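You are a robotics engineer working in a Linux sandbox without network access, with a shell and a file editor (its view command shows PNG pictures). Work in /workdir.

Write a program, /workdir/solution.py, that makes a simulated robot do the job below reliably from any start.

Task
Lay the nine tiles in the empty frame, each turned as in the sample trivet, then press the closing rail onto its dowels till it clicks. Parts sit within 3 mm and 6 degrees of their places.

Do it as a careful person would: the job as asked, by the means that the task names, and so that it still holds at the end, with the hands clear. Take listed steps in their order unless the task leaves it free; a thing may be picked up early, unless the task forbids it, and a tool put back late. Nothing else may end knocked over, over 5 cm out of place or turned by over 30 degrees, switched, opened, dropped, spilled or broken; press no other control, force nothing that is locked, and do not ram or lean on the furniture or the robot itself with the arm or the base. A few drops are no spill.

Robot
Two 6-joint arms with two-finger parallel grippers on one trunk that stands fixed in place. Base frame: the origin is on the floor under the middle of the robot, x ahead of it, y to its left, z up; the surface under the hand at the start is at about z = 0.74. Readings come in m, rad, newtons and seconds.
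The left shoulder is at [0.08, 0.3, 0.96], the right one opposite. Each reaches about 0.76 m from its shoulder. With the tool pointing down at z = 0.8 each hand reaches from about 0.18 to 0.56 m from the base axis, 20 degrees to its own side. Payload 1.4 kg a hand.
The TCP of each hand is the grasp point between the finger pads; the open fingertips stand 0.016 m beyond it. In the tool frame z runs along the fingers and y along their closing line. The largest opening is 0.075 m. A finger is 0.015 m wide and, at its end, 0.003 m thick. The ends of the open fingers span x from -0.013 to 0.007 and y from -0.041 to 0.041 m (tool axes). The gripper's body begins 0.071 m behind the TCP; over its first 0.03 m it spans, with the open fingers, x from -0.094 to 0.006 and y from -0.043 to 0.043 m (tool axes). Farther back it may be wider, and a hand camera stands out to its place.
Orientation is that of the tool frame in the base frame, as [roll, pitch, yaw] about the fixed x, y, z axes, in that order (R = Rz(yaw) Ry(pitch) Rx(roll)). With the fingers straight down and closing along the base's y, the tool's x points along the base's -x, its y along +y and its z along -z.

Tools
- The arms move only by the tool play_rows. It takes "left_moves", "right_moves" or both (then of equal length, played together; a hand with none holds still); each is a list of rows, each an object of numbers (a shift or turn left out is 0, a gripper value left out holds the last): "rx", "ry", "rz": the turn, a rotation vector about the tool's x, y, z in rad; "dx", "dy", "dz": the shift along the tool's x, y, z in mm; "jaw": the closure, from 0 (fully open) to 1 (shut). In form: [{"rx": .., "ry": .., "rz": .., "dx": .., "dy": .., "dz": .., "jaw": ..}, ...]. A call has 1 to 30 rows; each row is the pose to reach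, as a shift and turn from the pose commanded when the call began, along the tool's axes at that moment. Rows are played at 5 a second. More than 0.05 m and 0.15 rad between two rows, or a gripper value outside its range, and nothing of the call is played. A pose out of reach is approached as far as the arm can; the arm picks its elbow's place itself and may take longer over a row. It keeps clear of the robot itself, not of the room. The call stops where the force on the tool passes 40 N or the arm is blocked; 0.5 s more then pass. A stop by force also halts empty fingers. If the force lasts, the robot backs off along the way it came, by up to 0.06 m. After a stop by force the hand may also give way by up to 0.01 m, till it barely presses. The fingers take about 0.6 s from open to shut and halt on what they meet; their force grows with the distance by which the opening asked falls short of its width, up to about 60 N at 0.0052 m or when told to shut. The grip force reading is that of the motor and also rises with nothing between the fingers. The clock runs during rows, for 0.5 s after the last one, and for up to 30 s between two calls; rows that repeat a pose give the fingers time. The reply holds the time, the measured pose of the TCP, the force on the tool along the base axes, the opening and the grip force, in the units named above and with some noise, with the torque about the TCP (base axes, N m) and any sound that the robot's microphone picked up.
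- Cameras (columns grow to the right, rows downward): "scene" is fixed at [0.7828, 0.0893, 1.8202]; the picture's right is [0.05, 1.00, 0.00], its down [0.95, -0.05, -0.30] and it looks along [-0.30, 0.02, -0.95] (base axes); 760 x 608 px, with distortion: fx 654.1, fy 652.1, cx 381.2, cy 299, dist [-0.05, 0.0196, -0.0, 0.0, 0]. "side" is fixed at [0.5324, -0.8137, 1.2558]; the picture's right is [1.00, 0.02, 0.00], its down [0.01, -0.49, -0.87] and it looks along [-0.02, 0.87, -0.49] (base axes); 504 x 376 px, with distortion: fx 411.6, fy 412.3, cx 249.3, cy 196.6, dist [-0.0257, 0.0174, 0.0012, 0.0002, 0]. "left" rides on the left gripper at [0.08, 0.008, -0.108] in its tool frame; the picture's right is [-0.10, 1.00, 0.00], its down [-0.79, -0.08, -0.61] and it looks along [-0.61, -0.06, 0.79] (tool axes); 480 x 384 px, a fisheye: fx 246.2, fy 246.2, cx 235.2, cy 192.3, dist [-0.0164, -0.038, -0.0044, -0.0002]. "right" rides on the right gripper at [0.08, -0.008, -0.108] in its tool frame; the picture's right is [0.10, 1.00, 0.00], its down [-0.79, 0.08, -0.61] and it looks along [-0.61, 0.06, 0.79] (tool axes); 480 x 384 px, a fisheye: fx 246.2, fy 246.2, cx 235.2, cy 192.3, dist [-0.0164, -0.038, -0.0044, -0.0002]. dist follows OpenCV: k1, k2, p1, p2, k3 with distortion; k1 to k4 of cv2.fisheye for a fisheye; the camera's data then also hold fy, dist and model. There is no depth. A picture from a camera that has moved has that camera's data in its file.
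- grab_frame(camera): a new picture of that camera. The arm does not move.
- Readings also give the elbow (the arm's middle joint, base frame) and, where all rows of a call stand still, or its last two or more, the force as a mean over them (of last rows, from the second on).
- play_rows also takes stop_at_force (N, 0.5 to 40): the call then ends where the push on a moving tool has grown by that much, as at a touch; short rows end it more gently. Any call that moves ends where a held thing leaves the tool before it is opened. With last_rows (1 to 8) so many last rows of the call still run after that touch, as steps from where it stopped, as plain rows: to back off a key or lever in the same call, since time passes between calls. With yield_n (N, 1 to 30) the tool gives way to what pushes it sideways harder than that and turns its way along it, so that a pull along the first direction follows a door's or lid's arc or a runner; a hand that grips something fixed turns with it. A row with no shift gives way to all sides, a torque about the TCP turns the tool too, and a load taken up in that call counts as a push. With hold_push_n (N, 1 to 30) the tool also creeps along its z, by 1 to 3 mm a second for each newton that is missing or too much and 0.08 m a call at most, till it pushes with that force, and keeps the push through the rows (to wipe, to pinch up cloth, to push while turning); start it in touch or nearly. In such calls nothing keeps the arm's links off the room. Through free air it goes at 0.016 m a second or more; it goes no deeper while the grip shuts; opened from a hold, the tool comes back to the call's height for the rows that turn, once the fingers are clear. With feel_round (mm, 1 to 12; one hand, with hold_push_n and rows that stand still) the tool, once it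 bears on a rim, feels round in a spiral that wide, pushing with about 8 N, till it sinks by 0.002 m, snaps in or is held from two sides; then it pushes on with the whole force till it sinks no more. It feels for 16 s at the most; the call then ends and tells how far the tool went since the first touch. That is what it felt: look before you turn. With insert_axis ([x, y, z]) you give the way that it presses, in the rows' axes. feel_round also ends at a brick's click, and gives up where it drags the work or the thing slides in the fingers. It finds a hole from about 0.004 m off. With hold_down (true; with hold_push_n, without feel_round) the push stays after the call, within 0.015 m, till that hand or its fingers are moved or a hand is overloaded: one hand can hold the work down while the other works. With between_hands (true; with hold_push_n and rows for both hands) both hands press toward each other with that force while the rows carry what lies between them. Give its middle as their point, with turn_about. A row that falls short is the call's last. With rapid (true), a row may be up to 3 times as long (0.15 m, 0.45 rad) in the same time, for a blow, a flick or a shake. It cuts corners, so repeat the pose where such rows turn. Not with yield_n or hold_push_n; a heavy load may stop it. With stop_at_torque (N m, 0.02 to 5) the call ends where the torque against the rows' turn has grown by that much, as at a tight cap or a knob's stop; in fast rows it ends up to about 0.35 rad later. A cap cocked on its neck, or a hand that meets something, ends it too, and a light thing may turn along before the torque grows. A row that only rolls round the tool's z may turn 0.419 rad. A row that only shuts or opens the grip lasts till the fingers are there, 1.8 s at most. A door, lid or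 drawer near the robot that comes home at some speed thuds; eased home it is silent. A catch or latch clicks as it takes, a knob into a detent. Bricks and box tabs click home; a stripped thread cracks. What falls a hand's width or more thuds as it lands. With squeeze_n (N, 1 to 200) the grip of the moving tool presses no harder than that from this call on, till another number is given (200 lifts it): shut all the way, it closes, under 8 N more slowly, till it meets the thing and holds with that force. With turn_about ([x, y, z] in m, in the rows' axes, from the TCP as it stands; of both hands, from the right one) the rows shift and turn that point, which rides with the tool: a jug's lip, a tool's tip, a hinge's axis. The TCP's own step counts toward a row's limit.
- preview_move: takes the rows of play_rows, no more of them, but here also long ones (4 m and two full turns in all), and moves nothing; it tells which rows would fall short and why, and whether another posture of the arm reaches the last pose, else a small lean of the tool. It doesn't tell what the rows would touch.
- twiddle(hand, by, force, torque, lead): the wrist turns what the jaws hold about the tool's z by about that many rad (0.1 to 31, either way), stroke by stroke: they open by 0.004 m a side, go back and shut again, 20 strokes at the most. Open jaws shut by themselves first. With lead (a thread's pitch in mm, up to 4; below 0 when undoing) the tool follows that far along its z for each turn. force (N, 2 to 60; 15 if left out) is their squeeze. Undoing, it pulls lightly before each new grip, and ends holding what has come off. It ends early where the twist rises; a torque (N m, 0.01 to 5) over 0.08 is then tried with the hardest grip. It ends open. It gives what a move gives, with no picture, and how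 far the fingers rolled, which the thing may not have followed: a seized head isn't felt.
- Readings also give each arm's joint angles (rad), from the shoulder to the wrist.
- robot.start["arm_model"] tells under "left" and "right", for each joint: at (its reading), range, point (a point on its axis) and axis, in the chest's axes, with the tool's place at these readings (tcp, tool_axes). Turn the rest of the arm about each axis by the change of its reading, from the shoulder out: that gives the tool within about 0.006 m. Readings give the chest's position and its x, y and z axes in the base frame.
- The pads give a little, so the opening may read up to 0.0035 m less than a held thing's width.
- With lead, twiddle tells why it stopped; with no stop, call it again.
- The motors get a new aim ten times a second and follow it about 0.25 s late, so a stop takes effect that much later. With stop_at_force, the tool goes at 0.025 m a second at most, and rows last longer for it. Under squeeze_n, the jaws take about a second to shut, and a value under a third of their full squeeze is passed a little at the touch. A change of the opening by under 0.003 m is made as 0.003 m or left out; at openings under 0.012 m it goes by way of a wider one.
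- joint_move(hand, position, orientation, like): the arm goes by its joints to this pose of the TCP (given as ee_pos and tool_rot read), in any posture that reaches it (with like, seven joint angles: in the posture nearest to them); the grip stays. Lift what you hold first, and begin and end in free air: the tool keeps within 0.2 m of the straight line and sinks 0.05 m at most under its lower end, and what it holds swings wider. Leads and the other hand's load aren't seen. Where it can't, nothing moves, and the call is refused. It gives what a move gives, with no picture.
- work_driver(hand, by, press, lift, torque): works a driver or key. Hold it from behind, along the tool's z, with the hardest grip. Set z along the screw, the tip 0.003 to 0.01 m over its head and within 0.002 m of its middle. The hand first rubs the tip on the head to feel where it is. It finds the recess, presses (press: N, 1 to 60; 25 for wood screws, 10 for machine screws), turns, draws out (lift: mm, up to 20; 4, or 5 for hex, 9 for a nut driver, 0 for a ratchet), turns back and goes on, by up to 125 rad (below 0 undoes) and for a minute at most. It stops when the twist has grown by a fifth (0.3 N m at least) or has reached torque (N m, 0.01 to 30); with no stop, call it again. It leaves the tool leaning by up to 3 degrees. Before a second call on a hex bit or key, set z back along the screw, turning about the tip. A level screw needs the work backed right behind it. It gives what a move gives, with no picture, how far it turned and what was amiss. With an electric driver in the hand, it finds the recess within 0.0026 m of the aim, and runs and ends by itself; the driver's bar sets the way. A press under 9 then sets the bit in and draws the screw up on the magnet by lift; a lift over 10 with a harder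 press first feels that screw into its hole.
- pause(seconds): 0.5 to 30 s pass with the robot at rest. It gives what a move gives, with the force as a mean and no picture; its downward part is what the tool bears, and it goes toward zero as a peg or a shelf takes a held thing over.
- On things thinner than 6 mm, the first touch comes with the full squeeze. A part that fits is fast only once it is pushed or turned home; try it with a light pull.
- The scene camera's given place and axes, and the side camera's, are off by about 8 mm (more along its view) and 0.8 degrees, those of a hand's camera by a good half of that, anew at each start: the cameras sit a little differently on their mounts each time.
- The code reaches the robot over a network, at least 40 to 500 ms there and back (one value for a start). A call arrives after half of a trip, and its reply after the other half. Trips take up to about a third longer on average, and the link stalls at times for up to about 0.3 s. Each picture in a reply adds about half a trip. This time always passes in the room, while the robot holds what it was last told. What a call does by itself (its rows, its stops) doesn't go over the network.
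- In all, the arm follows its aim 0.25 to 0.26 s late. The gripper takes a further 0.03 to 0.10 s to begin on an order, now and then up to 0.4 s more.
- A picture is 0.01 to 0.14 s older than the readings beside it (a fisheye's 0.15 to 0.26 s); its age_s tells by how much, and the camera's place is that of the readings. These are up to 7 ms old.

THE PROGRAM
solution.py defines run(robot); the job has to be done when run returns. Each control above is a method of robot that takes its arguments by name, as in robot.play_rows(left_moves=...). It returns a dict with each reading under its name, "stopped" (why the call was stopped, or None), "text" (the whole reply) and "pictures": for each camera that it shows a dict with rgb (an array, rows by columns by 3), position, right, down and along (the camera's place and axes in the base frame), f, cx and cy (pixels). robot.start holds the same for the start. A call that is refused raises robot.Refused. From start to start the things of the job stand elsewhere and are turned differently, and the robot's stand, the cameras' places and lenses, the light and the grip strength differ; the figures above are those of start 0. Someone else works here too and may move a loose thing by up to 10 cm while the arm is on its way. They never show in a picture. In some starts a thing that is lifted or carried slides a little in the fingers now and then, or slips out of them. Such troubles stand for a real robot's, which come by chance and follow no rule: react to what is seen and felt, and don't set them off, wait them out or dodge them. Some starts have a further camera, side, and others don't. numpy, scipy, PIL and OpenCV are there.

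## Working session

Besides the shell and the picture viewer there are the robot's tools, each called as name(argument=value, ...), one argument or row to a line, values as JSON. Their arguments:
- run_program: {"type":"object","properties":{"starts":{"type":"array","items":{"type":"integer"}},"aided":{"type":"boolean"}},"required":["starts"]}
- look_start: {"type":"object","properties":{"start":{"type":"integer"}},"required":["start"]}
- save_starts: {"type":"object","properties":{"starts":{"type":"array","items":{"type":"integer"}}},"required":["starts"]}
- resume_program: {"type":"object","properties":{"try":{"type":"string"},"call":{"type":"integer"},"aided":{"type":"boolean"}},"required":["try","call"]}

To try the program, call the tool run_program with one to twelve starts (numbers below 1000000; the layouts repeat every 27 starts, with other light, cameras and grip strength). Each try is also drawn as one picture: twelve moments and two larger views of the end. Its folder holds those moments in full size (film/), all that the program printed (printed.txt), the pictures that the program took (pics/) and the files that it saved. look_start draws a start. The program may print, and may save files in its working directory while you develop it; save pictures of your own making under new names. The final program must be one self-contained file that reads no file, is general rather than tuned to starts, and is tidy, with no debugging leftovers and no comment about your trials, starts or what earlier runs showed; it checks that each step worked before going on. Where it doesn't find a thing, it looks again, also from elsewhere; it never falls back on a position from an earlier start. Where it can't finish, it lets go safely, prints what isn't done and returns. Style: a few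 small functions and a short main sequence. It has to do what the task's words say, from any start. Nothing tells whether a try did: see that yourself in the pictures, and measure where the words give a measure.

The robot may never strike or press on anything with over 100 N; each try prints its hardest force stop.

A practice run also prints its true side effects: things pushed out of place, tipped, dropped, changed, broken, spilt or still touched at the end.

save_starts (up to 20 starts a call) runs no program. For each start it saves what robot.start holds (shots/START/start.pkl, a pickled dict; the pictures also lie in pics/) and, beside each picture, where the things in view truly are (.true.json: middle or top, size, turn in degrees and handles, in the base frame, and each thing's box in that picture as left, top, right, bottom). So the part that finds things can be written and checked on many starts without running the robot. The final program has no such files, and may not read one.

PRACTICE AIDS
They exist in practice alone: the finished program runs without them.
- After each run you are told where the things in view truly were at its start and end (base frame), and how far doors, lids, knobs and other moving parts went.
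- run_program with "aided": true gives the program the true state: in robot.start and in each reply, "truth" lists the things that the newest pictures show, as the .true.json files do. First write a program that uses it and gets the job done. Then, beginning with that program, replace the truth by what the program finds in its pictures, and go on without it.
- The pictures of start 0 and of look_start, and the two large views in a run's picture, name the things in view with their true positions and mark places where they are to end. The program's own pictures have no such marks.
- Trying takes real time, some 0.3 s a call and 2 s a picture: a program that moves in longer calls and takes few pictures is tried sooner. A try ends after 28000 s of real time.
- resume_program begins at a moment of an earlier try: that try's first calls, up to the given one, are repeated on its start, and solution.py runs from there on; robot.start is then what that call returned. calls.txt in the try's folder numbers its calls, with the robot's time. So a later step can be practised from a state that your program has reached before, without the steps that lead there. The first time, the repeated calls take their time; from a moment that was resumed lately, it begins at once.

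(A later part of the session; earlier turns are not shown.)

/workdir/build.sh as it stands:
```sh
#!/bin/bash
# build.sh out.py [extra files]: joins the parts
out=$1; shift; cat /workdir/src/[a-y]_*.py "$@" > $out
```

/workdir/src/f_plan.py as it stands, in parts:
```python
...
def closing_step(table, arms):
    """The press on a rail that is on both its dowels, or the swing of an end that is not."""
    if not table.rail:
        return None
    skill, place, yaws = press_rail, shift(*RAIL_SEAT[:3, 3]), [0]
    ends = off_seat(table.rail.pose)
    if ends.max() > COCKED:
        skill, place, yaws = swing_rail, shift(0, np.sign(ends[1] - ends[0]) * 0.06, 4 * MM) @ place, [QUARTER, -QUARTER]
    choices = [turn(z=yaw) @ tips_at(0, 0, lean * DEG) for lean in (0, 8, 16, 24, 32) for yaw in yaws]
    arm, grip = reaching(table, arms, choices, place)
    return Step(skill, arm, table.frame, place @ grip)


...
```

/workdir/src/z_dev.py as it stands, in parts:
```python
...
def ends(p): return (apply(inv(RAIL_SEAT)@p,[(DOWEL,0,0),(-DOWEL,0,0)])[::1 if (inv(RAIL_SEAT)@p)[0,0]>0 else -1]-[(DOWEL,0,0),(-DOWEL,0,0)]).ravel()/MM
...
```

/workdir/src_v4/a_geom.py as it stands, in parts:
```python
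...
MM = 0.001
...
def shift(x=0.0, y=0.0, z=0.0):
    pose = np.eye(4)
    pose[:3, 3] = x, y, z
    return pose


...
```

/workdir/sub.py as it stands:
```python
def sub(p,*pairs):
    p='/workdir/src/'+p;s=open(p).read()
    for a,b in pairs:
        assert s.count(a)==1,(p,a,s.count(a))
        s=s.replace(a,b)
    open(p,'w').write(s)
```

```bash
cd /workdir; cut -c1-200 runs/019_start37/printed.txt
```

```text
 1057 STATE at call 2
 1057    SEAT [-0. -0.  2. -0. -0.  2.] [2. 2.]
 1057 MAP frame (480.5 -144.9 750.0 y0.2 t0.0) missing [0, 0, 0, 0] call 2
 1057 STEP press_rail right frame (480.5 -144.9 750.0 y0.2 t0.0) lean 0 -> None 
 1067     p0 frame ag 0.89 [2.6 1.0 1.4 | -0.2 -0.9 -0.3]
 1067     p0 rail ag 0.75 [1.2 -1.2 2.6 | 1.3 -1.1 0.0]
 1067    SEAT [-1.2  1.2  3.  -1.2  1.1  6.2] [6.4 3.5]
 1067    SEAT [-0.1  0.5  1.8  0.   1.9  8. ] [8.3 1.8]
Trying again: the rail is not on both its dowels.
 1079 TRUE  {'name': 'closing rail', 'centre': [0.394, -0.149, 0.761], 'size': [0.187, 0.017, 0.011], 'yaw': 89.0, 'tilt': 4, 'foot_top_z': [0.751, 0.772]}
 1079 TRUE  {'name': 'empty trivet frame', 'centre': [0.48, -0.15, 0.75], 'size': [0.187, 0.187, 0.02], 'yaw': -90.0, 'tilt': 0, 'foot_top_z': [0.74, 0.76]}
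 1079 STATE at call 11
 1087     p2 frame ag 0.88 [0.2 0.2 -0.0 | -0.2 0.2 -0.1]
 1087     p2 blue tile ag 0.99 [-0.4 0.7 0.4 | 0.6 -0.0 0.3]
 1087     p2 blue tile ag 0.97 [1.6 -0.2 1.7 | 0.1 -1.4 0.5]
 1087     p2 yellow tile ag 0.97 [0.1 -0.3 -0.6 | -0.5 -0.2 0.1]
 1087    tile (-49.0 51.0 11.0 y90.1 t0.0) (-49.4 -51.6 11.0 y-179.6 t0.0) (-49.3 -0.9 11.0 y90.0 t0.0) tips [-132.    -0.2   59.9]
 1094    SEAT [-0.1  0.5  1.8  0.   1.9  8. ] [8.3 1.8]
 1094 MAP frame (480.4 -144.8 750.0 y0.2 t0.0) missing [0, 0, 0, 0] call 16
 1094 STEP swing_rail right frame (480.4 -144.8 750.0 y0.2 t0.0) lean 0 -> None 
 1096    gap asked 44.0 got 44.9 F 0.0
 1103     p3 frame ag 0.90 [-2.0 3.3 -0.4 | -0.3 -0.4 0.5]
 1133 TRUE  {'name': 'closing rail', 'centre': [0.394, -0.149, 0.761], 'size': [0.187, 0.017, 0.011], 'yaw': 89.0, 'tilt': 4, 'foot_top_z': [0.751, 0.772]}
 1133 TRUE  {'name': 'empty trivet frame', 'centre': [0.48, -0.15, 0.75], 'size': [0.187, 0.187, 0.02], 'yaw': -90.0, 'tilt': 0, 'foot_top_z': [0.74, 0.76]}
 1133 STATE at call 37
 1133    SEAT [0. 0. 2. 0. 0. 2.] [2. 2.]
 1133 MAP frame (480.4 -144.8 750.0 y0.2 t0.0) missing [0, 0, 0, 0] call 37
 1133 STEP press_rail right frame (480.4 -144.8 750.0 y0.2 t0.0) lean 0 -> None 
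 1143     p4 frame ag 0.92 [2.4 -3.7 1.0 | 0.6 -0.5 -0.5]
 1143     p4 rail ag 0.82 [-0.6 -0.3 -0.3 | -0.1 -0.3 0.1]
 1143    SEAT [-0.6 -0.1  2.2 -0.6 -0.5  1.2] [1.5 2.3]
 1143    SEAT [-0.  -0.5  1.4 -0.  -0.2  2.1] [2.1 1.4]
 1143    SEAT [-0.  -0.5  1.4 -0.  -0.2  2.1] [2.1 1.4]
 1143    rail (-84.7 -0.0 12.7 y89.9 t0.2) off 2.1
 1155    TEXT 45 ['heard: snap']
 1158     p5 frame ag 0.88 [-1.9 1.6 0.5 | -0.1 0.1 0.2]
 1158     p5 rail ag 0.51 [-0.6 -0.2 -1.6 | 0.2 -0.7 0.3]
 1158    SEAT [-0.6 -0.2  0.9 -0.6 -0.8 -0.6] [1.2 1.1]
 1158    SEAT [-0.  -0.4  0.2 -0.  -0.4  0.5] [0.6 0.5]
 1158    SEAT [-0.  -0.4  0.2 -0.  -0.4  0.5] [0.6 0.5]
 1158    rail (-84.6 -0.0 11.3 y90.0 t0.1) off 0.6
 1158 TRUE  {'name': 'closing rail', 'centre': [0.395, -0.149, 0.757], 'size': [0.187, 0.017, 0.011], 'yaw': 90.0, 'tilt': 0, 'foot_top_z': [0.751, 0.762]}
 1158 TRUE  {'name': 'empty trivet frame', 'centre': [0.48, -0.15, 0.75], 'size': [0.187, 0.187, 0.02], 'yaw': -90.0, 'tilt': 0, 'foot_top_z': [0.74, 0.76]}



                                                                                                                                                                                                        
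```

```bash
cd /workdir; python3 - <<'E'
from sub import sub
sub('f_plan.py',("shift(0, np.sign(ends[1] - ends[0]) * 0.06, 4 * MM) @ place","shift(0, np.sign(ends[1] - ends[0]) * 0.065, 5 * MM) @ place"))
E
cat t9.py; (timeout 560 python3 t9.py 0 1 2 3 4 5 6 7 8 9 10 11 12 13 > v/t9a.txt 2>&1 & timeout 560 python3 t9.py 14 15 16 17 18 19 20 21 22 23 24 25 26 > v/t9b.txt 2>&1; wait); cut -c1-260 v/t9a.txt v/t9b.txt
```

```text
exec(open('u3.py').read().split("if __name__")[0])
for s in map(int,sys.argv[1:]) if sys.argv[1:] else range(27):
    st,arms,tb=setup(s)
    out=[];t0=time.time()
    for i in range(45):
        step=closing_step(tb,arms) or mending_step(tb,arms) or moving_step(tb,arms)
        if not isinstance(step,Step):
            out.append('STUCK '+str([(x.shape.name[0],(x.pose[:2,3]*1e3).round()) for x in tb.loose])+str(tb.open_cells()));break
        k=step.skill.__name__
        out.append(step.arm.name[0]+dict(lay_tile='*',set_rail='=',put_down='',drag='D',push_home='p',spread_row='s',press_rail='P')[k]+'%.0f'%((180-tilt_of(step.grip)/DEG)/10))
        if k=='press_rail': break
        if k in('lay_tile','set_rail'):
            step.thing.pose=tb.frame.pose@shift(5*MM*(k=='lay_tile'))@step.goal;tb.adopt(step.thing,step.cell)
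        elif k=="push_home": tb.laid[step.cell].pose[0,3]=ROW_STOPS[step.cell[0]]
        elif k=='spread_row':
            for c in(1,-1): tb.laid[step.cell[0],c].pose[1,3]=c*.0515
        else:
            if k=='drag': out.append(str((step.thing.pose[:2,3]/MM).round())+str((step.goal[:2,3]/MM).round()))
            step.thing.pose=step.goal
    print(s,len(out),' '.join(out),'%.0fs'%(time.time()-t0),flush=True)
0 22 l*2 r2 l*2 ls2 r2 l*2 lp3 r*2 l1 l*2 ls2 l*2 lp3 l*2 l*2 ls2 lD4 [701. 374.][571. 374.] l*2 lp3 r=1 lP0 9s
1 21 r*2 l2 r*2 rs2 r*2 rp3 r*3 l2 r*2 rs2 r*0 rp3 l*3 l2 r*1 rs2 r4 l*3 rp3 r=2 rP0 13s
2 18 r*2 l*4 rs2 r*2 rp3 r*2 r2 l*2 rs2 l*4 rp3 r*3 l*2 rs2 l*2 rp3 r=0 rP0 6s
3 17 l*2 r*3 rs2 r*1 rp3 r*2 r*2 rs2 l*2 rp3 l*2 l*2 rs2 r*2 rp3 r=0 rP0 3s
4 19 r*2 l*4 rs2 r*3 rp3 r*2 l2 r*1 rs2 l*2 rp3 l*2 l*2 rs2 r3 l*2 rp3 r=0 rP0 6s
5 22 r*3 l2 r*2 rs3 r2 r*2 rp3 r*4 r4 l*3 rs2 r*2 rp3 l2 r*2 l2 r*2 rs2 l*3 rp3 r=0 rP0 14s
6 18 l*4 l*4 rs2 r*1 rp3 r*1 r*2 rs2 l*2 rp3 l*2 r3 r*1 rs2 l*2 rp3 r=0 rP0 6s
7 20 r*2 r*3 rs2 r2 r*1 rp3 r*4 r*2 rs2 r*2 rp3 r3 r*1 l3 r*0 rs2 r*2 rp3 r=0 rP0 9s
8 19 l*2 r2 r*2 rs3 l2 r*2 rp3 r*3 r*2 rs2 l*4 rp3 l*2 l*1 rs2 r*2 rp3 r=0 rP0 7s
9 19 l*2 r*2 rs2 l*3 rp3 r*3 l2 r*1 rs2 l*4 rp3 l*2 r1 r*2 rs2 r*2 rp3 r=0 rP0 8s
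10 21 r*3 l2 r*2 rs2 r*2 rp3 r*2 r3 r*0 rs2 r*4 rp3 r*2 rD4 [654.  54.][532.  98.] l*2 rs2 l*3 rp3 r=0 rP0 10s
11 18 r*4 r*3 rs3 r*2 rp3 r*4 l*3 rs2 l*4 rp3 r*2 r*3 rs2 l2 r*2 rp3 r=0 rP0 4s
12 18 r*3 r*2 rs3 r*2 rp3 l*4 l*2 rs2 l*3 rp3 r*2 l4 r*2 rs2 r*2 rp3 r=0 rP0 4s
13 18 l*4 r*2 rs2 r*2 rp3 r*2 r*2 rs2 l*2 rp3 l*3 l*2 rs2 l2 r*2 rp3 r=0 rP0 4s
14 26 r*3 r2 r*3 rs3 r*2 rp3 l*3 r3 r2 r*2 rs2 r*2 rp3 l2 r*2 rD4 [ 719. -259.][ 597. -303.] r2 r*2 rs2 rD4 [680. -16.][580.  68.] l*3 rp3 r=0 rP0 15s
15 18 r*2 l*2 ls2 l*2 lp3 l*2 l*2 ls2 l*2 lp3 l*2 l4 l*1 ls2 r*1 lp3 r=2 lP0 5s
16 21 r*2 l*3 rs2 r*1 rp3 l*2 r*2 rs2 l*3 rp3 r*3 lD3 [672. 157.][572. 241.] l2 r*2 rs2 l2 r*1 rp3 r=0 rP0 7s
17 22 l*2 r1 r*2 rs3 r*2 rp3 r*3 l*2 rs2 l*2 rp3 l*2 r*2 rs2 lD4 [703. 245.][581. 289.] l2 r*2 rp3 r4 l=0 rP0 10s
18 18 l*2 l2 r*2 ls2 r*4 lp3 l*2 l*4 ls2 l*2 lp3 l*2 l*3 ls2 r*2 lp3 r=1 lP0 4s
19 24 r*3 l2 r*2 rs3 r*2 rp3 r*2 l2 r*2 rs2 r*3 rp3 l*3 lD5 [766. 157.][644. 201.] l4 r*2 rs2 rD4 [ 745. -374.][ 615. -374.] r*2 rp3 r=0 rP0 11s
20 17 l*2 l*2 ls2 r*3 lp3 l*2 r*2 ls2 l*3 lp3 r*2 l*1 ls2 l*2 lp3 r=2 lP0 3s
21 23 l*2 r2 l*2 ls2 r*3 lp3 l*2 r*3 ls2 l*2 lp3 l*2 lD4 [728. 277.][598. 277.] l2 l*2 ls2 l*2 lp3 rD2 [ 680. -173.][ 550. -173.] r=1 lP0 7s
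22 19 l*2 l*2 ls2 l*2 lp3 r*2 l2 l*2 ls2 l*2 lp3 r*4 l*0 ls2 r4 r*2 lp3 r=1 lP0 6s
23 27 r*2 r2 r*2 rs2 r2 r*2 rp3 r*2 rD2 [ 691. -343.][ 569. -299.] r*2 rs2 rD4 [681. -23.][559.  21.] r*3 rp3 r*2 r2 r*1 rs2 lD4 [737. 145.][615. 189.] l2 r*2 rp3 r=0 rP0 12s
24 18 l*2 r*2 rs2 r*2 rp3 r*3 l*3 rs2 l*2 rp3 r*2 l2 r*2 rs2 l*3 rp3 r=0 rP0 5s
25 21 l*2 r*2 rs2 r*2 rp3 l*2 l2 r*2 rs2 l*4 rp3 l*4 l2 r*2 rs2 rD4 [ 719. -332.][ 589. -332.] r*2 rp3 r=0 rP0 7s
26 19 r*2 l2 r*2 rs2 l*4 rp3 r*2 r*2 rs2 r*2 rp3 r*2 l4 r*1 rs2 l*2 rp3 r=0 rP0 7s
```

```bash
cd /workdir; ./build.sh solution.py src/z_dev.py; python3 -c "import ast;ast.parse(open('solution.py').read())"
```

```text
(no output)
```

run_program(
  starts=[54,55,56,59,61,68,71,72,73,75,77,79],
)

```text
start 54: the program ran to its end; ended at 884 s after 497 calls; force stops 0; side effects: none; picture: runs/020_start54/film.png
truly, at the start (base frame, m): green tile middle [0.595, 0.2, 0.745], turned 62.0 degrees; yellow tile middle [0.4, -0.259, 0.745], turned 96.0 degrees; blue tile middle [0.496, 0.371, 0.745], turned 152.0 degrees; yellow tile middle [0.555, -0.345, 0.745], turned 155.0 degrees; blue tile middle [0.532, -0.124, 0.745], turned -177.0 degrees; yellow tile middle [0.701, 0.374, 0.745], turned 39.0 degrees; blue tile middle [0.467, 0.477, 0.745], turned 137.0 degrees; yellow tile middle [0.244, 0.308, 0.745], turned -162.0 degrees; blue tile middle [0.502, 0.237, 0.745], turned -29.0 degrees; closing rail middle [0.356, -0.124, 0.745], turned 150.0 degrees; empty trivet frame middle [0.48, 0.05, 0.75], turned -90.0 degrees
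truly, at the end (base frame, m): green tile middle [0.482, 0.05, 0.756], turned 90.0 degrees; yellow tile middle [0.532, 0.051, 0.756], turned -90.0 degrees; blue tile middle [0.431, -0.002, 0.756], turned -180.0 degrees; yellow tile middle [0.482, -0.002, 0.756], turned -180.0 degrees; blue tile middle [0.532, -0.002, 0.756], turned -90.0 degrees; yellow tile middle [0.431, 0.05, 0.756], turned 89.0 degrees; blue tile middle [0.431, 0.101, 0.756], turned 90.0 degrees; yellow tile middle [0.481, 0.101, 0.756], turned 0.0 degrees; blue tile middle [0.531, 0.101, 0.756], turned 0.0 degrees; closing rail middle [0.396, 0.049, 0.757], turned -90.0 degrees
-0.   0.8  7.6] [7.6 6.3]
  843    gap asked 47.0 got 47.2 F 0.1
  845 STATE at call 482
  845    SEAT [0. 0. 2. 0. 0. 2.] [2. 2.]
  845 MAP frame (483.6 40.0 750.0 y0.9 t0.0) missing [0, 0, 0, 0] call 482
  845 STEP press_rail left frame (483.6 40.0 750.0 y0.9 t0.0) lean 0 -> None 
  861     p153 frame ag 0.93 [-0.6 -0.8 -0.2 | -0.1 0.0 -0.2]
  861     p153 rail ag 0.80 [-0.5 0.3 -0.3 | -0.9 -0.4 0.2]
  861    SEAT [-0.5  0.6  2.3 -0.5 -0.1  1. ] [1.1 2.5]
  861    SEAT [-0.   0.1  1.3 -0.  -0.   1.5] [1.5 1.4]
  861    SEAT [-0.   0.1  1.3 -0.  -0.   1.5] [1.5 1.4]
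  861    rail (-85.1 -0.0 12.4 y90.1 t0.1) off 1.5
  869    TEXT 489 ['heard: snap']
  872     p154 frame ag 0.88 [-0.6 0.7 1.3 | 0.1 0.1 0.0]
  872     p154 rail ag 0.42 [0.3 -0.1 -1.4 | -0.5 -0.0 -0.1]
  872    SEAT [ 0.3 -0.1 -0.   0.3  0.1  0. ] [0.3 0.3]
  872    SEAT [ 0.   0.2  0.6  0.  -0.2 -0.2] [0.3 0.6]
  872    SEAT [ 0.   0.2  0.6  0.  -0.2 -0.2] [0.3 0.6]
  872    rail (-85.0 0.0 11.2 y90.1 t0.3) off 0.6

start 55: the program ran to its end; ended at 1105 s after 585 calls; force stops 0; side effects: none; picture: runs/020_start55/film.png
truly, at the start (base frame, m): green tile middle [0.244, -0.068, 0.745], turned 156.0 degrees; yellow tile middle [0.632, -0.288, 0.745], turned 169.0 degrees; blue tile middle [0.47, 0.06, 0.745], turned -169.0 degrees; yellow tile middle [0.52, -0.419, 0.745], turned -115.0 degrees; blue tile middle [0.507, -0.311, 0.745], turned -123.0 degrees; yellow tile middle [0.633, -0.029, 0.745], turned -53.0 degrees; blue tile middle [0.622, 0.108, 0.745], turned 108.0 degrees; yellow tile middle [0.54, 0.188, 0.745], turned -130.0 degrees; blue tile middle [0.384, 0.242, 0.745], turned -179.0 degrees; closing rail middle [0.523, -0.544, 0.745], turned 139.0 degrees; empty trivet frame middle [0.48, -0.15, 0.75], turned -90.0 degrees
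truly, at the end (base frame, m): green tile middle [0.481, -0.15, 0.756], turned -90.0 degrees; yellow tile middle [0.481, -0.202, 0.756], turned 180.0 degrees; blue tile middle [0.531, -0.1, 0.756], turned 0.0 degrees; yellow tile middle [0.531, -0.15, 0.756], turned -90.0 degrees; blue tile middle [0.531, -0.202, 0.756], turned -90.0 degrees; yellow tile middle [0.481, -0.099, 0.756], turned 0.0 degrees; blue tile middle [0.43, -0.099, 0.756], turned 90.0 degrees; yellow tile middle [0.431, -0.151, 0.756], turned 90.0 degrees; blue tile middle [0.43, -0.202, 0.756], turned -180.0 degrees; closing rail middle [0.395, -0.151, 0.757], turned -90.0 degrees; empty trivet frame middle [0.48, -0.151, 0.75], turned -90.0 degrees
 1042     p157 frame ag 0.88 [-1.4 3.4 -0.8 | -0.5 -0.3 0.1]
 1071 STATE at call 570
 1071    SEAT [0. 0. 2. 0. 0. 2.] [2. 2.]
 1071 MAP frame (467.0 -136.0 750.0 y0.0 t0.0) missing [0, 0, 0, 0] call 570
 1071 STEP press_rail right frame (467.0 -136.0 750.0 y0.0 t0.0) lean 0 -> None 
 1080     p158 frame ag 0.93 [2.5 -4.7 1.8 | 0.6 -0.7 -0.4]
 1080     p158 rail ag 0.81 [1.0 0.2 -0.3 | -0.7 1.2 -0.2]
 1080    SEAT [ 1.  -0.1 -0.1  1.   0.5  3.5] [3.7 1. ]
 1080    SEAT [ 0.   0.4  1.5  0.  -0.3  1.7] [1.8 1.5]
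 1080    SEAT [ 0.   0.4  1.5  0.  -0.3  1.7] [1.8 1.5]
 1080    rail (-85.0 0.0 12.6 y90.2 t0.1) off 1.8
 1091    TEXT 577 ['heard: snap']
 1094     p159 frame ag 0.87 [-0.5 -0.2 0.8 | -0.1 0.1 -0.0]
 1094     p159 rail ag 0.50 [-0.5 -0.3 -1.3 | 0.1 -0.4 0.0]
 1094    SEAT [-0.5  0.2  0.7 -0.5 -0.6 -0.2] [0.8 0.8]
 1094    SEAT [-0.  -0.   0.1 -0.  -0.3  0.6] [0.7 0.1]
 1094    SEAT [-0.  -0.   0.1 -0.  -0.3  0.6] [0.7 0.1]
 1094    rail (-84.8 -0.0 11.3 y90.1 t0.2) off 0.7

start 56: the program ran to its end; ended at 866 s after 486 calls; force stops 0; side effects: none; picture: runs/020_start56/film.png
truly, at the start (base frame, m): green tile middle [0.644, 0.103, 0.745], turned -78.0 degrees; yellow tile middle [0.568, -0.455, 0.745], turned -162.0 degrees; blue tile middle [0.423, 0.252, 0.745], turned 108.0 degrees; yellow tile middle [0.509, -0.211, 0.745], turned 170.0 degrees; blue tile middle [0.495, -0.35, 0.745], turned -109.0 degrees; yellow tile middle [0.425, 0.377, 0.745], turned 157.0 degrees; blue tile middle [0.252, 0.069, 0.745], turned -157.0 degrees; yellow tile middle [0.381, 0.135, 0.745], turned -58.0 degrees; blue tile middle [0.515, 0.295, 0.745], turned -61.0 degrees; closing rail middle [0.256, -0.209, 0.745], turned 134.0 degrees; empty trivet frame middle [0.48, -0.05, 0.75], turned -90.0 degrees
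truly, at the end (base frame, m): green tile middle [0.482, -0.05, 0.756], turned -90.0 degrees; yellow tile middle [0.482, 0.0, 0.756], turned 0.0 degrees; blue tile middle [0.432, -0.102, 0.756], turned 180.0 degrees; yellow tile middle [0.482, -0.102, 0.756], turned 180.0 degrees; blue tile middle [0.532, 0.0, 0.756], turned 0.0 degrees; yellow tile middle [0.431, -0.052, 0.756], turned 90.0 degrees; blue tile middle [0.432, 0.0, 0.756], turned 90.0 degrees; yellow tile middle [0.532, -0.051, 0.756], turned -90.0 degrees; blue tile middle [0.532, -0.102, 0.756], turned -90.0 degrees; closing rail middle [0.396, -0.051, 0.757], turned -90.0 degrees
.4 -0.   0.4  7.9] [7.9 8.4]
  835    gap asked 47.0 got 46.8 F 0.1
  837 STATE at call 473
  837    SEAT [-0.  0.  2. -0.  0.  2.] [2. 2.]
  837 MAP frame (482.2 -72.5 750.0 y-0.1 t0.0) missing [0, 0, 0, 0] call 473
  837 STEP press_rail right frame (482.2 -72.5 750.0 y-0.1 t0.0) lean 0 -> None 
  845     p143 frame ag 0.89 [2.5 -4.7 -0.3 | 0.3 -0.7 -0.4]
  845     p143 rail ag 0.78 [-0.8 0.2 -0.3 | -0.2 -0.9 0.3]
  845    SEAT [-0.8  0.6  3.  -0.8 -0.3  0.4] [0.9 3.1]
  845    SEAT [0.  0.1 1.7 0.  0.1 1.5] [1.5 1.7]
  845    SEAT [0.  0.1 1.7 0.  0.1 1.5] [1.5 1.7]
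  845    rail (-85.1 0.0 12.6 y90.0 t0.1) off 1.7
  853    TEXT 478 ['heard: snap']
  855     p144 frame ag 0.86 [-1.0 1.7 0.4 | 0.0 0.1 0.5]
  855     p144 rail ag 0.50 [-0.3 -0.3 -1.4 | 0.7 -0.1 0.0]
  855    SEAT [-0.3 -0.1  0.5 -0.3 -0.3 -0. ] [0.4 0.6]
  855    SEAT [-0.  -0.1  0.2 -0.   0.1  0.7] [0.7 0.2]
  855    SEAT [-0.  -0.1  0.2 -0.   0.1  0.7] [0.7 0.2]
  855    rail (-85.0 -0.0 11.4 y89.9 t0.2) off 0.7

start 59: the program ran to its end; ended at 1439 s after 744 calls; force stops 0; side effects: none; picture: runs/020_start59/film.png
truly, at the start (base frame, m): green tile middle [0.427, 0.053, 0.745], turned -33.0 degrees; yellow tile middle [0.681, -0.244, 0.745], turned -164.0 degrees; blue tile middle [0.547, 0.166, 0.745], turned -4.0 degrees; yellow tile middle [0.694, -0.359, 0.745], turned 162.0 degrees; blue tile middle [0.564, -0.387, 0.745], turned 56.0 degrees; yellow tile middle [0.399, 0.305, 0.745], turned -172.0 degrees; blue tile middle [0.577, 0.292, 0.745], turned -7.0 degrees; yellow tile middle [0.319, 0.098, 0.745], turned -147.0 degrees; blue tile middle [0.586, 0.09, 0.745], turned -119.0 degrees; closing rail middle [0.379, -0.378, 0.745], turned 73.0 degrees; empty trivet frame middle [0.53, -0.1, 0.75], turned -90.0 degrees
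truly, at the end (base frame, m): green tile middle [0.532, -0.102, 0.756], turned 0.0 degrees; yellow tile middle [0.531, -0.154, 0.756], turned 180.0 degrees; blue tile middle [0.582, -0.051, 0.756], turned 0.0 degrees; yellow tile middle [0.482, -0.103, 0.756], turned 90.0 degrees; blue tile middle [0.582, -0.154, 0.756], turned -90.0 degrees; yellow tile middle [0.532, -0.051, 0.756], turned 0.0 degrees; blue tile middle [0.481, -0.051, 0.756], turned 90.0 degrees; yellow tile middle [0.582, -0.101, 0.756], turned -90.0 degrees; blue tile middle [0.481, -0.154, 0.756], turned 180.0 degrees; closing rail middle [0.446, -0.102, 0.757], turned 90.0 degrees
  5.3] [5.3 6.8]
 1404    gap asked 47.0 got 47.2 F 0.0
 1406 STATE at call 731
 1406    SEAT [-0.  0.  2. -0.  0.  2.] [2. 2.]
 1406 MAP frame (526.1 -92.8 750.0 y-0.5 t0.0) missing [0, 0, 0, 0] call 731
 1406 STEP press_rail right frame (526.1 -92.8 750.0 y-0.5 t0.0) lean 0 -> None 
 1414     p223 frame ag 0.87 [4.1 -4.1 0.3 | 0.7 -0.8 -0.2]
 1414     p223 rail ag 0.71 [-0.5 -0.1 -0.5 | 1.4 -0.5 0.2]
 1414    SEAT [-0.5  0.2  2.3 -0.5 -0.4  0.8] [1.  2.4]
 1414    SEAT [-0.  -0.1  1.3 -0.   0.1  1.4] [1.4 1.3]
 1414    SEAT [-0.  -0.1  1.3 -0.   0.1  1.4] [1.4 1.3]
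 1414    rail (-85.0 -0.0 12.3 y89.9 t0.1) off 1.4
 1423    TEXT 736 ['heard: snap']
 1426     p224 frame ag 0.84 [-0.0 -0.6 0.4 | 0.0 0.1 -0.2]
 1426     p224 rail ag 0.46 [0.3 -0.3 -1.3 | 0.6 0.4 0.1]
 1426    SEAT [ 0.2 -0.3 -0.7  0.3 -0.4  0.7] [0.9 0.8]
 1426    SEAT [-0.  -0.2 -0.1 -0.  -0.4  0.4] [0.6 0.3]
 1426    SEAT [-0.  -0.2 -0.1 -0.  -0.4  0.4] [0.6 0.3]
 1426    rail (-84.7 -0.0 11.1 y90.0 t0.2) off 0.6

start 61: the program ran to its end; ended at 785 s after 479 calls; force stops 0; side effects: none; picture: runs/020_start61/film.png
truly, at the start (base frame, m): green tile middle [0.419, 0.018, 0.745], turned 94.0 degrees; yellow tile middle [0.6, -0.357, 0.745], turned 142.0 degrees; blue tile middle [0.368, 0.212, 0.745], turned -65.0 degrees; yellow tile middle [0.491, -0.535, 0.745], turned 36.0 degrees; blue tile middle [0.317, -0.165, 0.745], turned 68.0 degrees; yellow tile middle [0.374, 0.102, 0.745], turned -176.0 degrees; blue tile middle [0.581, -0.005, 0.745], turned 4.0 degrees; yellow tile middle [0.629, -0.086, 0.745], turned -7.0 degrees; blue tile middle [0.611, 0.14, 0.745], turned -175.0 degrees; closing rail middle [0.38, -0.297, 0.745], turned -18.0 degrees; empty trivet frame middle [0.48, -0.15, 0.75], turned -90.0 degrees
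truly, at the end (base frame, m): green tile middle [0.482, -0.15, 0.756], turned 90.0 degrees; yellow tile middle [0.532, -0.151, 0.756], turned -90.0 degrees; blue tile middle [0.531, -0.201, 0.756], turned -90.0 degrees; yellow tile middle [0.431, -0.149, 0.756], turned 90.0 degrees; blue tile middle [0.531, -0.099, 0.756], turned 0.0 degrees; yellow tile middle [0.481, -0.201, 0.756], turned -180.0 degrees; blue tile middle [0.431, -0.099, 0.756], turned 90.0 degrees; yellow tile middle [0.481, -0.099, 0.756], turned 0.0 degrees; blue tile middle [0.431, -0.201, 0.756], turned -180.0 degrees; closing rail middle [0.395, -0.15, 0.757], turned -90.0 degrees; empty trivet frame middle [0.48, -0.15, 0.75], turned -90.0 degrees
8.1] [8.1 8.4]
  753    gap asked 47.0 got 47.3 F 0.0
  755 STATE at call 465
  755    SEAT [-0.  0.  2. -0.  0.  2.] [2. 2.]
  755 MAP frame (459.8 -169.4 750.0 y0.7 t0.0) missing [0, 0, 0, 0] call 465
  755 STEP press_rail right frame (459.8 -169.4 750.0 y0.7 t0.0) lean 0 -> None 
  764     p144 frame ag 0.90 [1.7 0.3 1.4 | -0.2 -0.8 -0.3]
  764     p144 rail ag 0.86 [-0.8 0.5 -0.1 | -2.2 -0.1 0.0]
  764    SEAT [-0.8  0.5  2.1 -0.8  0.4  1.7] [1.9 2.3]
  764    SEAT [-0.  -0.3  0.9 -0.   0.3  2.1] [2.1 0.9]
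  764    SEAT [-0.  -0.3  0.9 -0.   0.3  2.1] [2.1 0.9]
  764    rail (-85.0 -0.0 12.5 y89.8 t0.4) off 2.1
  772    TEXT 471 ['heard: snap']
  775     p145 frame ag 0.88 [-0.4 -0.6 0.9 | -0.1 0.1 0.2]
  775     p145 rail ag 0.51 [-1.1 -0.5 -1.8 | 0.3 -1.4 0.4]
  775    SEAT [-1.1 -0.2  1.1 -1.1 -0.8 -1.7] [2.2 1.6]
  775    SEAT [-0.  -0.7 -0.2 -0.   0.   0.1] [0.1 0.7]
  775    SEAT [-0.  -0.7 -0.2 -0.   0.   0.1] [0.1 0.7]
  775    rail (-84.7 -0.0 10.9 y89.8 t0.1) off 0.7

start 68: the program ran to its end; ended at 1293 s after 569 calls; force stops 0; side effects: none; picture: runs/020_start68/film.png
truly, at the start (base frame, m): green tile middle [0.385, -0.006, 0.745], turned -72.0 degrees; yellow tile middle [0.529, -0.245, 0.745], turned -77.0 degrees; blue tile middle [0.369, 0.081, 0.745], turned 155.0 degrees; yellow tile middle [0.639, -0.375, 0.745], turned -78.0 degrees; blue tile middle [0.719, -0.259, 0.745], turned 100.0 degrees; yellow tile middle [0.532, 0.269, 0.745], turned 61.0 degrees; blue tile middle [0.554, 0.112, 0.745], turned -175.0 degrees; yellow tile middle [0.68, -0.016, 0.745], turned 49.0 degrees; blue tile middle [0.274, 0.231, 0.745], turned -13.0 degrees; closing rail middle [0.4, -0.388, 0.745], turned 104.0 degrees; empty trivet frame middle [0.53, -0.1, 0.75], turned -90.0 degrees
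truly, at the end (base frame, m): green tile middle [0.532, -0.101, 0.756], turned -90.0 degrees; yellow tile middle [0.582, -0.101, 0.756], turned -90.0 degrees; blue tile middle [0.582, -0.049, 0.756], turned 0.0 degrees; yellow tile middle [0.532, -0.152, 0.756], turned -180.0 degrees; blue tile middle [0.481, -0.152, 0.756], turned 180.0 degrees; yellow tile middle [0.532, -0.049, 0.756], turned 0.0 degrees; blue tile middle [0.481, -0.049, 0.756], turned 90.0 degrees; yellow tile middle [0.482, -0.102, 0.756], turned 90.0 degrees; blue tile middle [0.582, -0.152, 0.756], turned -90.0 degrees; closing rail middle [0.446, -0.1, 0.757], turned -90.0 degrees
6] [6.6 8. ]
 1251    gap asked 47.0 got 46.9 F 0.0
 1253 STATE at call 554
 1253    SEAT [-0.  0.  2. -0.  0.  2.] [2. 2.]
 1253 MAP frame (535.4 -104.0 750.0 y-0.7 t0.0) missing [0, 0, 0, 0] call 554
 1253 STEP press_rail right frame (535.4 -104.0 750.0 y-0.7 t0.0) lean 0 -> None 
 1262     p170 frame ag 0.92 [2.5 -0.6 0.4 | 0.6 -0.7 -0.1]
 1262     p170 rail ag 0.81 [1.0 -0.1 -0.2 | -0.1 1.1 -0.4]
 1262    SEAT [ 0.9 -0.7  0.2  1.   0.5  3.5] [3.7 1.2]
 1262    SEAT [ 0.  -0.1  1.6  0.  -0.4  1.7] [1.8 1.6]
 1262    SEAT [ 0.  -0.1  1.6  0.  -0.4  1.7] [1.8 1.6]
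 1262    rail (-84.8 0.0 12.6 y90.1 t0.0) off 1.8
 1275    TEXT 561 ['heard: snap']
 1278     p171 frame ag 0.87 [-0.3 -0.2 1.0 | -0.0 0.1 -0.0]
 1278     p171 rail ag 0.48 [-0.0 -0.3 -1.7 | 0.7 0.1 -0.1]
 1278    SEAT [-0.  -0.4 -0.3 -0.  -0.6  0.1] [0.6 0.5]
 1278    SEAT [-0.  -0.5 -0.1 -0.  -0.3  0.3] [0.4 0.5]
 1278    SEAT [-0.  -0.5 -0.1 -0.  -0.3  0.3] [0.4 0.5]
 1278    rail (-84.6 -0.0 11.1 y89.9 t0.1) off 0.5

start 71: the program ran to its end; ended at 1251 s after 826 calls; force stops 1, the hardest at 40 N; side effects: none; picture: runs/020_start71/film.png
truly, at the start (base frame, m): green tile middle [0.402, 0.199, 0.745], turned 125.0 degrees; yellow tile middle [0.432, -0.189, 0.745], turned -21.0 degrees; blue tile middle [0.501, 0.15, 0.745], turned 81.0 degrees; yellow tile middle [0.628, -0.161, 0.745], turned 52.0 degrees; blue tile middle [0.453, -0.35, 0.745], turned 97.0 degrees; yellow tile middle [0.703, 0.245, 0.745], turned -44.0 degrees; blue tile middle [0.308, 0.007, 0.745], turned 97.0 degrees; yellow tile middle [0.587, 0.289, 0.745], turned 142.0 degrees; blue tile middle [0.449, 0.319, 0.745], turned 63.0 degrees; closing rail middle [0.665, -0.303, 0.745], turned -128.0 degrees; empty trivet frame middle [0.48, 0.0, 0.75], turned -90.0 degrees
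truly, at the end (base frame, m): green tile middle [0.487, 0.0, 0.756], turned 90.0 degrees; yellow tile middle [0.537, 0.001, 0.756], turned -90.0 degrees; blue tile middle [0.536, 0.051, 0.756], turned 0.0 degrees; yellow tile middle [0.486, 0.051, 0.756], turned 0.0 degrees; blue tile middle [0.436, -0.051, 0.756], turned -180.0 degrees; yellow tile middle [0.437, 0.0, 0.756], turned 90.0 degrees; blue tile middle [0.537, -0.051, 0.756], turned -90.0 degrees; yellow tile middle [0.487, -0.051, 0.756], turned -180.0 degrees; blue tile middle [0.436, 0.051, 0.756], turned 90.0 degrees; closing rail middle [0.401, 0.0, 0.757], turned -90.0 degrees
7 5.9] [5.9 5.4]
 1207    gap asked 47.0 got 46.7 F 0.1
 1208 STATE at call 806
 1208    SEAT [-0.  0.  2. -0.  0.  2.] [2. 2.]
 1208 MAP frame (487.3 -1.3 750.0 y-0.2 t0.0) missing [0, 0, 0, 0] call 806
 1208 STEP press_rail right frame (487.3 -1.3 750.0 y-0.2 t0.0) lean 0 -> None 
 1224     p243 frame ag 0.92 [4.7 -1.3 -0.2 | 0.2 0.1 0.0]
 1224     p243 rail ag 0.83 [-0.4 -0.1 -0.6 | 0.1 -0.2 0.2]
 1224    SEAT [-0.4  0.1  1.7 -0.4 -0.3  1.2] [1.3 1.8]
 1224    SEAT [-0.  -0.1  1.2 -0.  -0.2  1.5] [1.5 1.2]
 1224    SEAT [-0.  -0.1  1.2 -0.  -0.2  1.5] [1.5 1.2]
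 1224    rail (-84.9 -0.0 12.3 y90.0 t0.1) off 1.5
 1237    TEXT 817 ['heard: snap']
 1239     p244 frame ag 0.90 [1.1 -1.6 1.6 | -0.2 -0.1 -0.1]
 1239     p244 rail ag 0.52 [-0.2 -0.3 -1.3 | 0.4 -0.2 0.1]
 1239    SEAT [-0.2 -0.4  0.2 -0.2 -0.6 -0.1] [0.6 0.5]
 1239    SEAT [-0.  -0.4  0.  -0.  -0.3  0.3] [0.4 0.4]
 1239    SEAT [-0.  -0.4  0.  -0.  -0.3  0.3] [0.4 0.4]
 1239    rail (-84.6 -0.0 11.1 y90.0 t0.1) off 0.4

start 72: the program ran to its end; ended at 918 s after 587 calls; force stops 0; side effects: none; picture: runs/020_start72/film.png
truly, at the start (base frame, m): green tile middle [0.323, 0.393, 0.745], turned -48.0 degrees; yellow tile middle [0.613, -0.143, 0.745], turned -21.0 degrees; blue tile middle [0.463, 0.219, 0.745], turned 152.0 degrees; yellow tile middle [0.5, -0.292, 0.745], turned 155.0 degrees; blue tile middle [0.327, -0.105, 0.745], turned -162.0 degrees; yellow tile middle [0.66, 0.218, 0.745], turned -53.0 degrees; blue tile middle [0.634, 0.316, 0.745], turned 80.0 degrees; yellow tile middle [0.296, 0.269, 0.745], turned -127.0 degrees; blue tile middle [0.521, 0.306, 0.745], turned 139.0 degrees; closing rail middle [0.427, -0.204, 0.745], turned -88.0 degrees; empty trivet frame middle [0.48, 0.05, 0.75], turned -90.0 degrees
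truly, at the end (base frame, m): green tile middle [0.482, 0.05, 0.756], turned -1.0 degrees; yellow tile middle [0.533, 0.048, 0.756], turned -90.0 degrees; blue tile middle [0.532, -0.002, 0.756], turned -90.0 degrees; yellow tile middle [0.432, 0.049, 0.756], turned 89.0 degrees; blue tile middle [0.533, 0.1, 0.756], turned 0.0 degrees; yellow tile middle [0.483, 0.1, 0.756], turned 0.0 degrees; blue tile middle [0.432, 0.101, 0.756], turned 90.0 degrees; yellow tile middle [0.482, -0.002, 0.756], turned 180.0 degrees; blue tile middle [0.432, -0.002, 0.756], turned 180.0 degrees; closing rail middle [0.397, 0.05, 0.757], turned -91.0 degrees
 8.4] [8.4 7.8]
  879    gap asked 47.0 got 47.1 F 0.1
  881 STATE at call 572
  881    SEAT [ 0. -0.  2.  0. -0.  2.] [2. 2.]
  881 MAP frame (471.6 63.2 750.0 y-0.3 t0.0) missing [0, 0, 0, 0] call 572
  881 STEP press_rail left frame (471.6 63.2 750.0 y-0.3 t0.0) lean 0 -> None 
  896     p171 frame ag 0.93 [-0.2 1.4 -0.8 | -0.1 0.1 -0.0]
  896     p171 rail ag 0.63 [-0.5 0.1 -0.7 | -0.7 -0.3 -0.1]
  896    SEAT [-0.5 -0.1  1.8 -0.5  0.3  0.9] [1.1 1.9]
  896    SEAT [-0.  -0.5  1.  -0.   0.5  1.4] [1.5 1.1]
  896    SEAT [-0.  -0.5  1.  -0.   0.5  1.4] [1.5 1.1]
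  896    rail (-85.0 -0.0 12.2 y89.7 t0.2) off 1.5
  905    TEXT 579 ['heard: snap']
  907     p172 frame ag 0.91 [-0.3 0.5 1.7 | 0.1 -0.1 0.1]
  907     p172 rail ag 0.51 [-0.1 0.0 -1.0 | -0.1 -0.3 -0.0]
  907    SEAT [-0.1 -0.5  0.5 -0.1  0.5 -0. ] [0.6 0.8]
  907    SEAT [-0.  -0.5  0.4 -0.   0.4  0.2] [0.4 0.6]
  907    SEAT [-0.  -0.5  0.4 -0.   0.4  0.2] [0.4 0.6]
  907    rail (-84.9 -0.0 11.3 y89.7 t0.1) off 0.6

start 73: the program ran to its end; ended at 1323 s after 795 calls; force stops 0; side effects: none; picture: runs/020_start73/film.png
truly, at the start (base frame, m): green tile middle [0.344, 0.197, 0.745], turned -20.0 degrees; yellow tile middle [0.745, -0.374, 0.745], turned 61.0 degrees; blue tile middle [0.56, 0.116, 0.745], turned -164.0 degrees; yellow tile middle [0.552, -0.285, 0.745], turned -64.0 degrees; blue tile middle [0.56, -0.377, 0.745], turned 56.0 degrees; yellow tile middle [0.334, 0.313, 0.745], turned 67.0 degrees; blue tile middle [0.766, 0.157, 0.745], turned -145.0 degrees; yellow tile middle [0.366, 0.027, 0.745], turned -84.0 degrees; blue tile middle [0.466, 0.159, 0.745], turned 112.0 degrees; closing rail middle [0.475, -0.398, 0.745], turned -84.0 degrees
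truly, at the end (base frame, m): green tile middle [0.532, -0.052, 0.756], turned -90.0 degrees; yellow tile middle [0.482, -0.052, 0.756], turned 90.0 degrees; blue tile middle [0.482, -0.102, 0.756], turned 180.0 degrees; yellow tile middle [0.532, 0.0, 0.756], turned 0.0 degrees; blue tile middle [0.582, 0.0, 0.756], turned 0.0 degrees; yellow tile middle [0.532, -0.102, 0.756], turned -180.0 degrees; blue tile middle [0.482, 0.0, 0.756], turned 90.0 degrees; yellow tile middle [0.582, -0.051, 0.756], turned -90.0 degrees; blue tile middle [0.582, -0.103, 0.756], turned -90.0 degrees; closing rail middle [0.446, -0.051, 0.757], turned 90.0 degrees
 0.1 -0.2 | 0.8 0.5 -0.2]
 1289    SEAT [ 0.2 -0.1  1.1  0.2  0.4  2.5] [2.5 1.1]
 1289    SEAT [-0.   0.   1.3 -0.   0.2  1.7] [1.7 1.3]
 1289    SEAT [-0.   0.   1.3 -0.   0.2  1.7] [1.7 1.3]
 1289    rail (-85.1 -0.0 12.5 y89.9 t0.1) off 1.7
 1300     p227 frame ag 0.90 [0.8 -1.0 0.8 | -0.2 -0.0 -0.1]
 1300     p227 rail ag 0.70 [-0.1 -0.1 -0.2 | 0.7 -0.1 -0.0]
 1300    SEAT [-0.1 -0.2  1.3 -0.1  0.1  1.3] [1.4 1.3]
 1300    SEAT [-0.  -0.1  1.1 -0.   0.2  1.5] [1.5 1.1]
 1300    SEAT [-0.  -0.1  1.1 -0.   0.2  1.5] [1.5 1.1]
 1300    rail (-85.0 -0.0 12.3 y89.9 t0.1) off 1.5
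 1309    TEXT 787 ['heard: snap']
 1312     p228 frame ag 0.90 [-0.7 0.7 -0.2 | 0.2 0.3 0.1]
 1312     p228 rail ag 0.48 [0.2 -0.2 -1.1 | -0.2 0.2 0.0]
 1312    SEAT [ 0.2 -0.3 -0.3  0.2  0.1  0.6] [0.7 0.5]
 1312    SEAT [-0.  -0.2  0.1 -0.  -0.1  0.3] [0.3 0.2]
 1312    SEAT [-0.  -0.2  0.1 -0.  -0.1  0.3] [0.3 0.2]
 1312    rail (-84.9 -0.0 11.2 y90.0 t0.1) off 0.3
 1322    gap asked 35.0 got 35.0 F 0.0

start 75: the program ran to its end; ended at 1735 s after 819 calls; force stops 4, the hardest at 40 N; side effects: none; picture: runs/020_start75/film.png
truly, at the start (base frame, m): green tile middle [0.524, 0.457, 0.745], turned 101.0 degrees; yellow tile middle [0.474, -0.101, 0.745], turned 3.0 degrees; blue tile middle [0.328, 0.265, 0.745], turned -110.0 degrees; yellow tile middle [0.367, -0.159, 0.745], turned 12.0 degrees; blue tile middle [0.529, -0.289, 0.745], turned 130.0 degrees; yellow tile middle [0.495, 0.302, 0.745], turned 134.0 degrees; blue tile middle [0.728, 0.277, 0.745], turned 11.0 degrees; yellow tile middle [0.46, 0.198, 0.745], turned 135.0 degrees; blue tile middle [0.353, 0.46, 0.745], turned -178.0 degrees; closing rail middle [0.68, -0.173, 0.745], turned -41.0 degrees; empty trivet frame middle [0.48, 0.05, 0.75], turned -90.0 degrees
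truly, at the end (base frame, m): green tile middle [0.483, 0.052, 0.756], turned 89.0 degrees; yellow tile middle [0.534, 0.05, 0.756], turned -91.0 degrees; blue tile middle [0.534, 0.101, 0.756], turned -1.0 degrees; yellow tile middle [0.484, 0.102, 0.756], turned -1.0 degrees; blue tile middle [0.533, -0.001, 0.756], turned -91.0 degrees; yellow tile middle [0.432, 0.053, 0.756], turned 89.0 degrees; blue tile middle [0.433, 0.103, 0.756], turned 89.0 degrees; yellow tile middle [0.483, 0.0, 0.756], turned 179.0 degrees; blue tile middle [0.432, 0.0, 0.756], turned 179.0 degrees; closing rail middle [0.659, -0.184, 0.748], turned -23.0 degrees
 yellow tile ag 0.95 [0.0 -0.1 -0.3 | 0.1 0.1 -0.2]
 1694    tile (-49.9 51.6 11.0 y89.9 t0.0) (-49.5 -51.3 11.0 y180.0 t0.0) (-50.2 1.2 11.0 y89.2 t0.0) tips [-130.3   -0.2   59.6]
 1701 MAP frame (494.8 50.6 750.0 y0.1 t0.0) missing [0, 0, 0, 0] call 804
 1701 STEP put_down right rail (674.9 -180.4 751.0 y-22.5 t0.0) lean 30 -> None (280.0 0.0 751.0 y90.1 t0.0)
 1713     p203 rail ag 0.27 [44.2 2.8 -42.3 | 3.0 -14.7 0.7]
 1717     p204 rail ag 0.41 [-3.0 -3.2 12.7 | -2.9 5.8 -3.0]
 1719    TEXT 811 ['stopped in row 1 (right hand): the force on the tool passed its limit at 40 N (the readings are from after the stop); the commanded pose is now the measured one']
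Trying again: the right arm stopped: stopped in row 1 (right hand): the force on the tool passed its limit at 40 N (the readings are from after the stop); the commanded pose is now the measured one.
 1732 STATE at call 816
Stopping: dev time limit.
Not done: 0 of the tiles are not laid, and the rail is not seen to be home.

start 77: the program ran to its end; ended at 1025 s after 544 calls; force stops 0; side effects: none; picture: runs/020_start77/film.png
truly, at the start (base frame, m): green tile middle [0.681, -0.023, 0.745], turned 11.0 degrees; yellow tile middle [0.564, -0.323, 0.745], turned 151.0 degrees; blue tile middle [0.391, 0.002, 0.745], turned 173.0 degrees; yellow tile middle [0.691, -0.343, 0.745], turned -38.0 degrees; blue tile middle [0.597, -0.417, 0.745], turned 3.0 degrees; yellow tile middle [0.484, 0.03, 0.745], turned 178.0 degrees; blue tile middle [0.338, -0.102, 0.745], turned 112.0 degrees; yellow tile middle [0.737, 0.145, 0.745], turned -105.0 degrees; blue tile middle [0.321, 0.091, 0.745], turned 127.0 degrees; closing rail middle [0.389, -0.357, 0.745], turned -116.0 degrees; empty trivet frame middle [0.53, -0.15, 0.75], turned -90.0 degrees
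truly, at the end (base frame, m): green tile middle [0.533, -0.151, 0.756], turned 0.0 degrees; yellow tile middle [0.583, -0.152, 0.756], turned -90.0 degrees; blue tile middle [0.582, -0.202, 0.756], turned -90.0 degrees; yellow tile middle [0.533, -0.099, 0.756], turned 0.0 degrees; blue tile middle [0.482, -0.202, 0.756], turned 180.0 degrees; yellow tile middle [0.532, -0.202, 0.756], turned 180.0 degrees; blue tile middle [0.583, -0.1, 0.756], turned 0.0 degrees; yellow tile middle [0.482, -0.149, 0.756], turned 90.0 degrees; blue tile middle [0.483, -0.099, 0.756], turned 90.0 degrees; closing rail middle [0.447, -0.15, 0.757], turned 90.0 degrees
2]
  990     p152 rail ag 0.67 [-0.5 -0.1 -0.4 | 0.8 -0.1 -0.1]
  990    SEAT [-0.5 -0.3  1.7 -0.5  0.   1.5] [1.5 1.8]
  990    SEAT [-0.  -0.4  1.1 -0.   0.4  2.1] [2.2 1.2]
  990    SEAT [-0.  -0.4  1.1 -0.   0.4  2.1] [2.2 1.2]
  990    rail (-85.0 -0.0 12.6 y89.7 t0.3) off 2.2
 1002     p153 frame ag 0.86 [-0.3 0.3 2.0 | -0.1 -0.1 0.1]
 1002     p153 rail ag 0.81 [-0.9 0.1 0.0 | 0.2 -1.2 0.5]
 1002    SEAT [-1.   0.5  2.9 -0.9 -0.2  0.4] [1.  3.1]
 1002    SEAT [-0.  -0.1  1.5 -0.   0.4  1.8] [1.9 1.5]
 1002    SEAT [-0.  -0.1  1.5 -0.   0.4  1.8] [1.9 1.5]
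 1002    rail (-85.2 -0.0 12.7 y89.9 t0.1) off 1.9
 1010    TEXT 536 ['heard: snap']
 1013     p154 frame ag 0.84 [-0.4 -0.1 -0.2 | -0.0 -0.0 -0.0]
 1013     p154 rail ag 0.50 [-0.6 -0.7 -1.4 | 1.0 -0.6 0.4]
 1013    SEAT [-0.6 -0.3  1.  -0.6 -0.9 -0.6] [1.2 1.2]
 1013    SEAT [-0.  -0.3  0.3 -0.  -0.3  0.5] [0.6 0.5]
 1013    SEAT [-0.  -0.3  0.3 -0.  -0.3  0.5] [0.6 0.5]
 1013    rail (-84.7 -0.0 11.4 y90.0 t0.0) off 0.6

start 79: the program ran to its end; ended at 964 s after 533 calls; force stops 0; side effects: none; picture: runs/020_start79/film.png
truly, at the start (base frame, m): green tile middle [0.647, 0.079, 0.745], turned 84.0 degrees; yellow tile middle [0.553, -0.192, 0.745], turned 16.0 degrees; blue tile middle [0.329, 0.252, 0.745], turned -26.0 degrees; yellow tile middle [0.719, -0.332, 0.745], turned 81.0 degrees; blue tile middle [0.553, -0.322, 0.745], turned -1.0 degrees; yellow tile middle [0.515, 0.236, 0.745], turned 93.0 degrees; blue tile middle [0.61, 0.177, 0.745], turned 14.0 degrees; yellow tile middle [0.54, 0.359, 0.745], turned -25.0 degrees; blue tile middle [0.307, -0.031, 0.745], turned -75.0 degrees; closing rail middle [0.383, -0.317, 0.745], turned 85.0 degrees; empty trivet frame middle [0.48, -0.05, 0.75], turned -90.0 degrees
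truly, at the end (base frame, m): green tile middle [0.482, -0.05, 0.756], turned 90.0 degrees; yellow tile middle [0.532, -0.051, 0.756], turned -90.0 degrees; blue tile middle [0.431, -0.102, 0.756], turned 180.0 degrees; yellow tile middle [0.431, -0.052, 0.756], turned 91.0 degrees; blue tile middle [0.532, -0.102, 0.756], turned -90.0 degrees; yellow tile middle [0.482, 0.0, 0.756], turned 0.0 degrees; blue tile middle [0.432, 0.0, 0.756], turned 90.0 degrees; yellow tile middle [0.481, -0.102, 0.756], turned 180.0 degrees; blue tile middle [0.532, 0.0, 0.756], turned 0.0 degrees; closing rail middle [0.396, -0.051, 0.757], turned 90.0 degrees
8.4] [8.4 7.8]
  930    gap asked 47.0 got 47.0 F 0.1
  932 STATE at call 520
  932    SEAT [-0.  0.  2. -0.  0.  2.] [2. 2.]
  932 MAP frame (458.5 -35.6 750.0 y0.7 t0.0) missing [0, 0, 0, 0] call 520
  932 STEP press_rail right frame (458.5 -35.6 750.0 y0.7 t0.0) lean 0 -> None 
  940     p153 frame ag 0.91 [2.7 -4.7 -0.8 | -0.3 0.1 -0.5]
  940     p153 rail ag 0.78 [-0.2 -0.2 -0.6 | 1.2 0.2 -0.3]
  940    SEAT [-0.2 -0.7  1.1 -0.2  0.3  1.8] [1.8 1.3]
  940    SEAT [-0.  -0.7  0.8 -0.   0.4  1.9] [1.9 1.1]
  940    SEAT [-0.  -0.7  0.8 -0.   0.4  1.9] [1.9 1.1]
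  940    rail (-84.9 -0.0 12.3 y89.6 t0.4) off 1.9
  949    TEXT 525 ['heard: snap']
  952     p154 frame ag 0.90 [-0.2 -0.5 1.3 | -0.1 -0.1 0.1]
  952     p154 rail ag 0.48 [-0.5 -0.2 -1.2 | 1.1 -0.8 0.3]
  952    SEAT [-0.5 -0.5  0.9 -0.5 -0.2 -0.5] [0.8 1.2]
  952    SEAT [-0.  -0.6  0.3 -0.   0.2  0.4] [0.5 0.7]
  952    SEAT [-0.  -0.6  0.3 -0.   0.2  0.4] [0.5 0.7]
  952    rail (-84.8 -0.0 11.4 y89.8 t0.0) off 0.7
```

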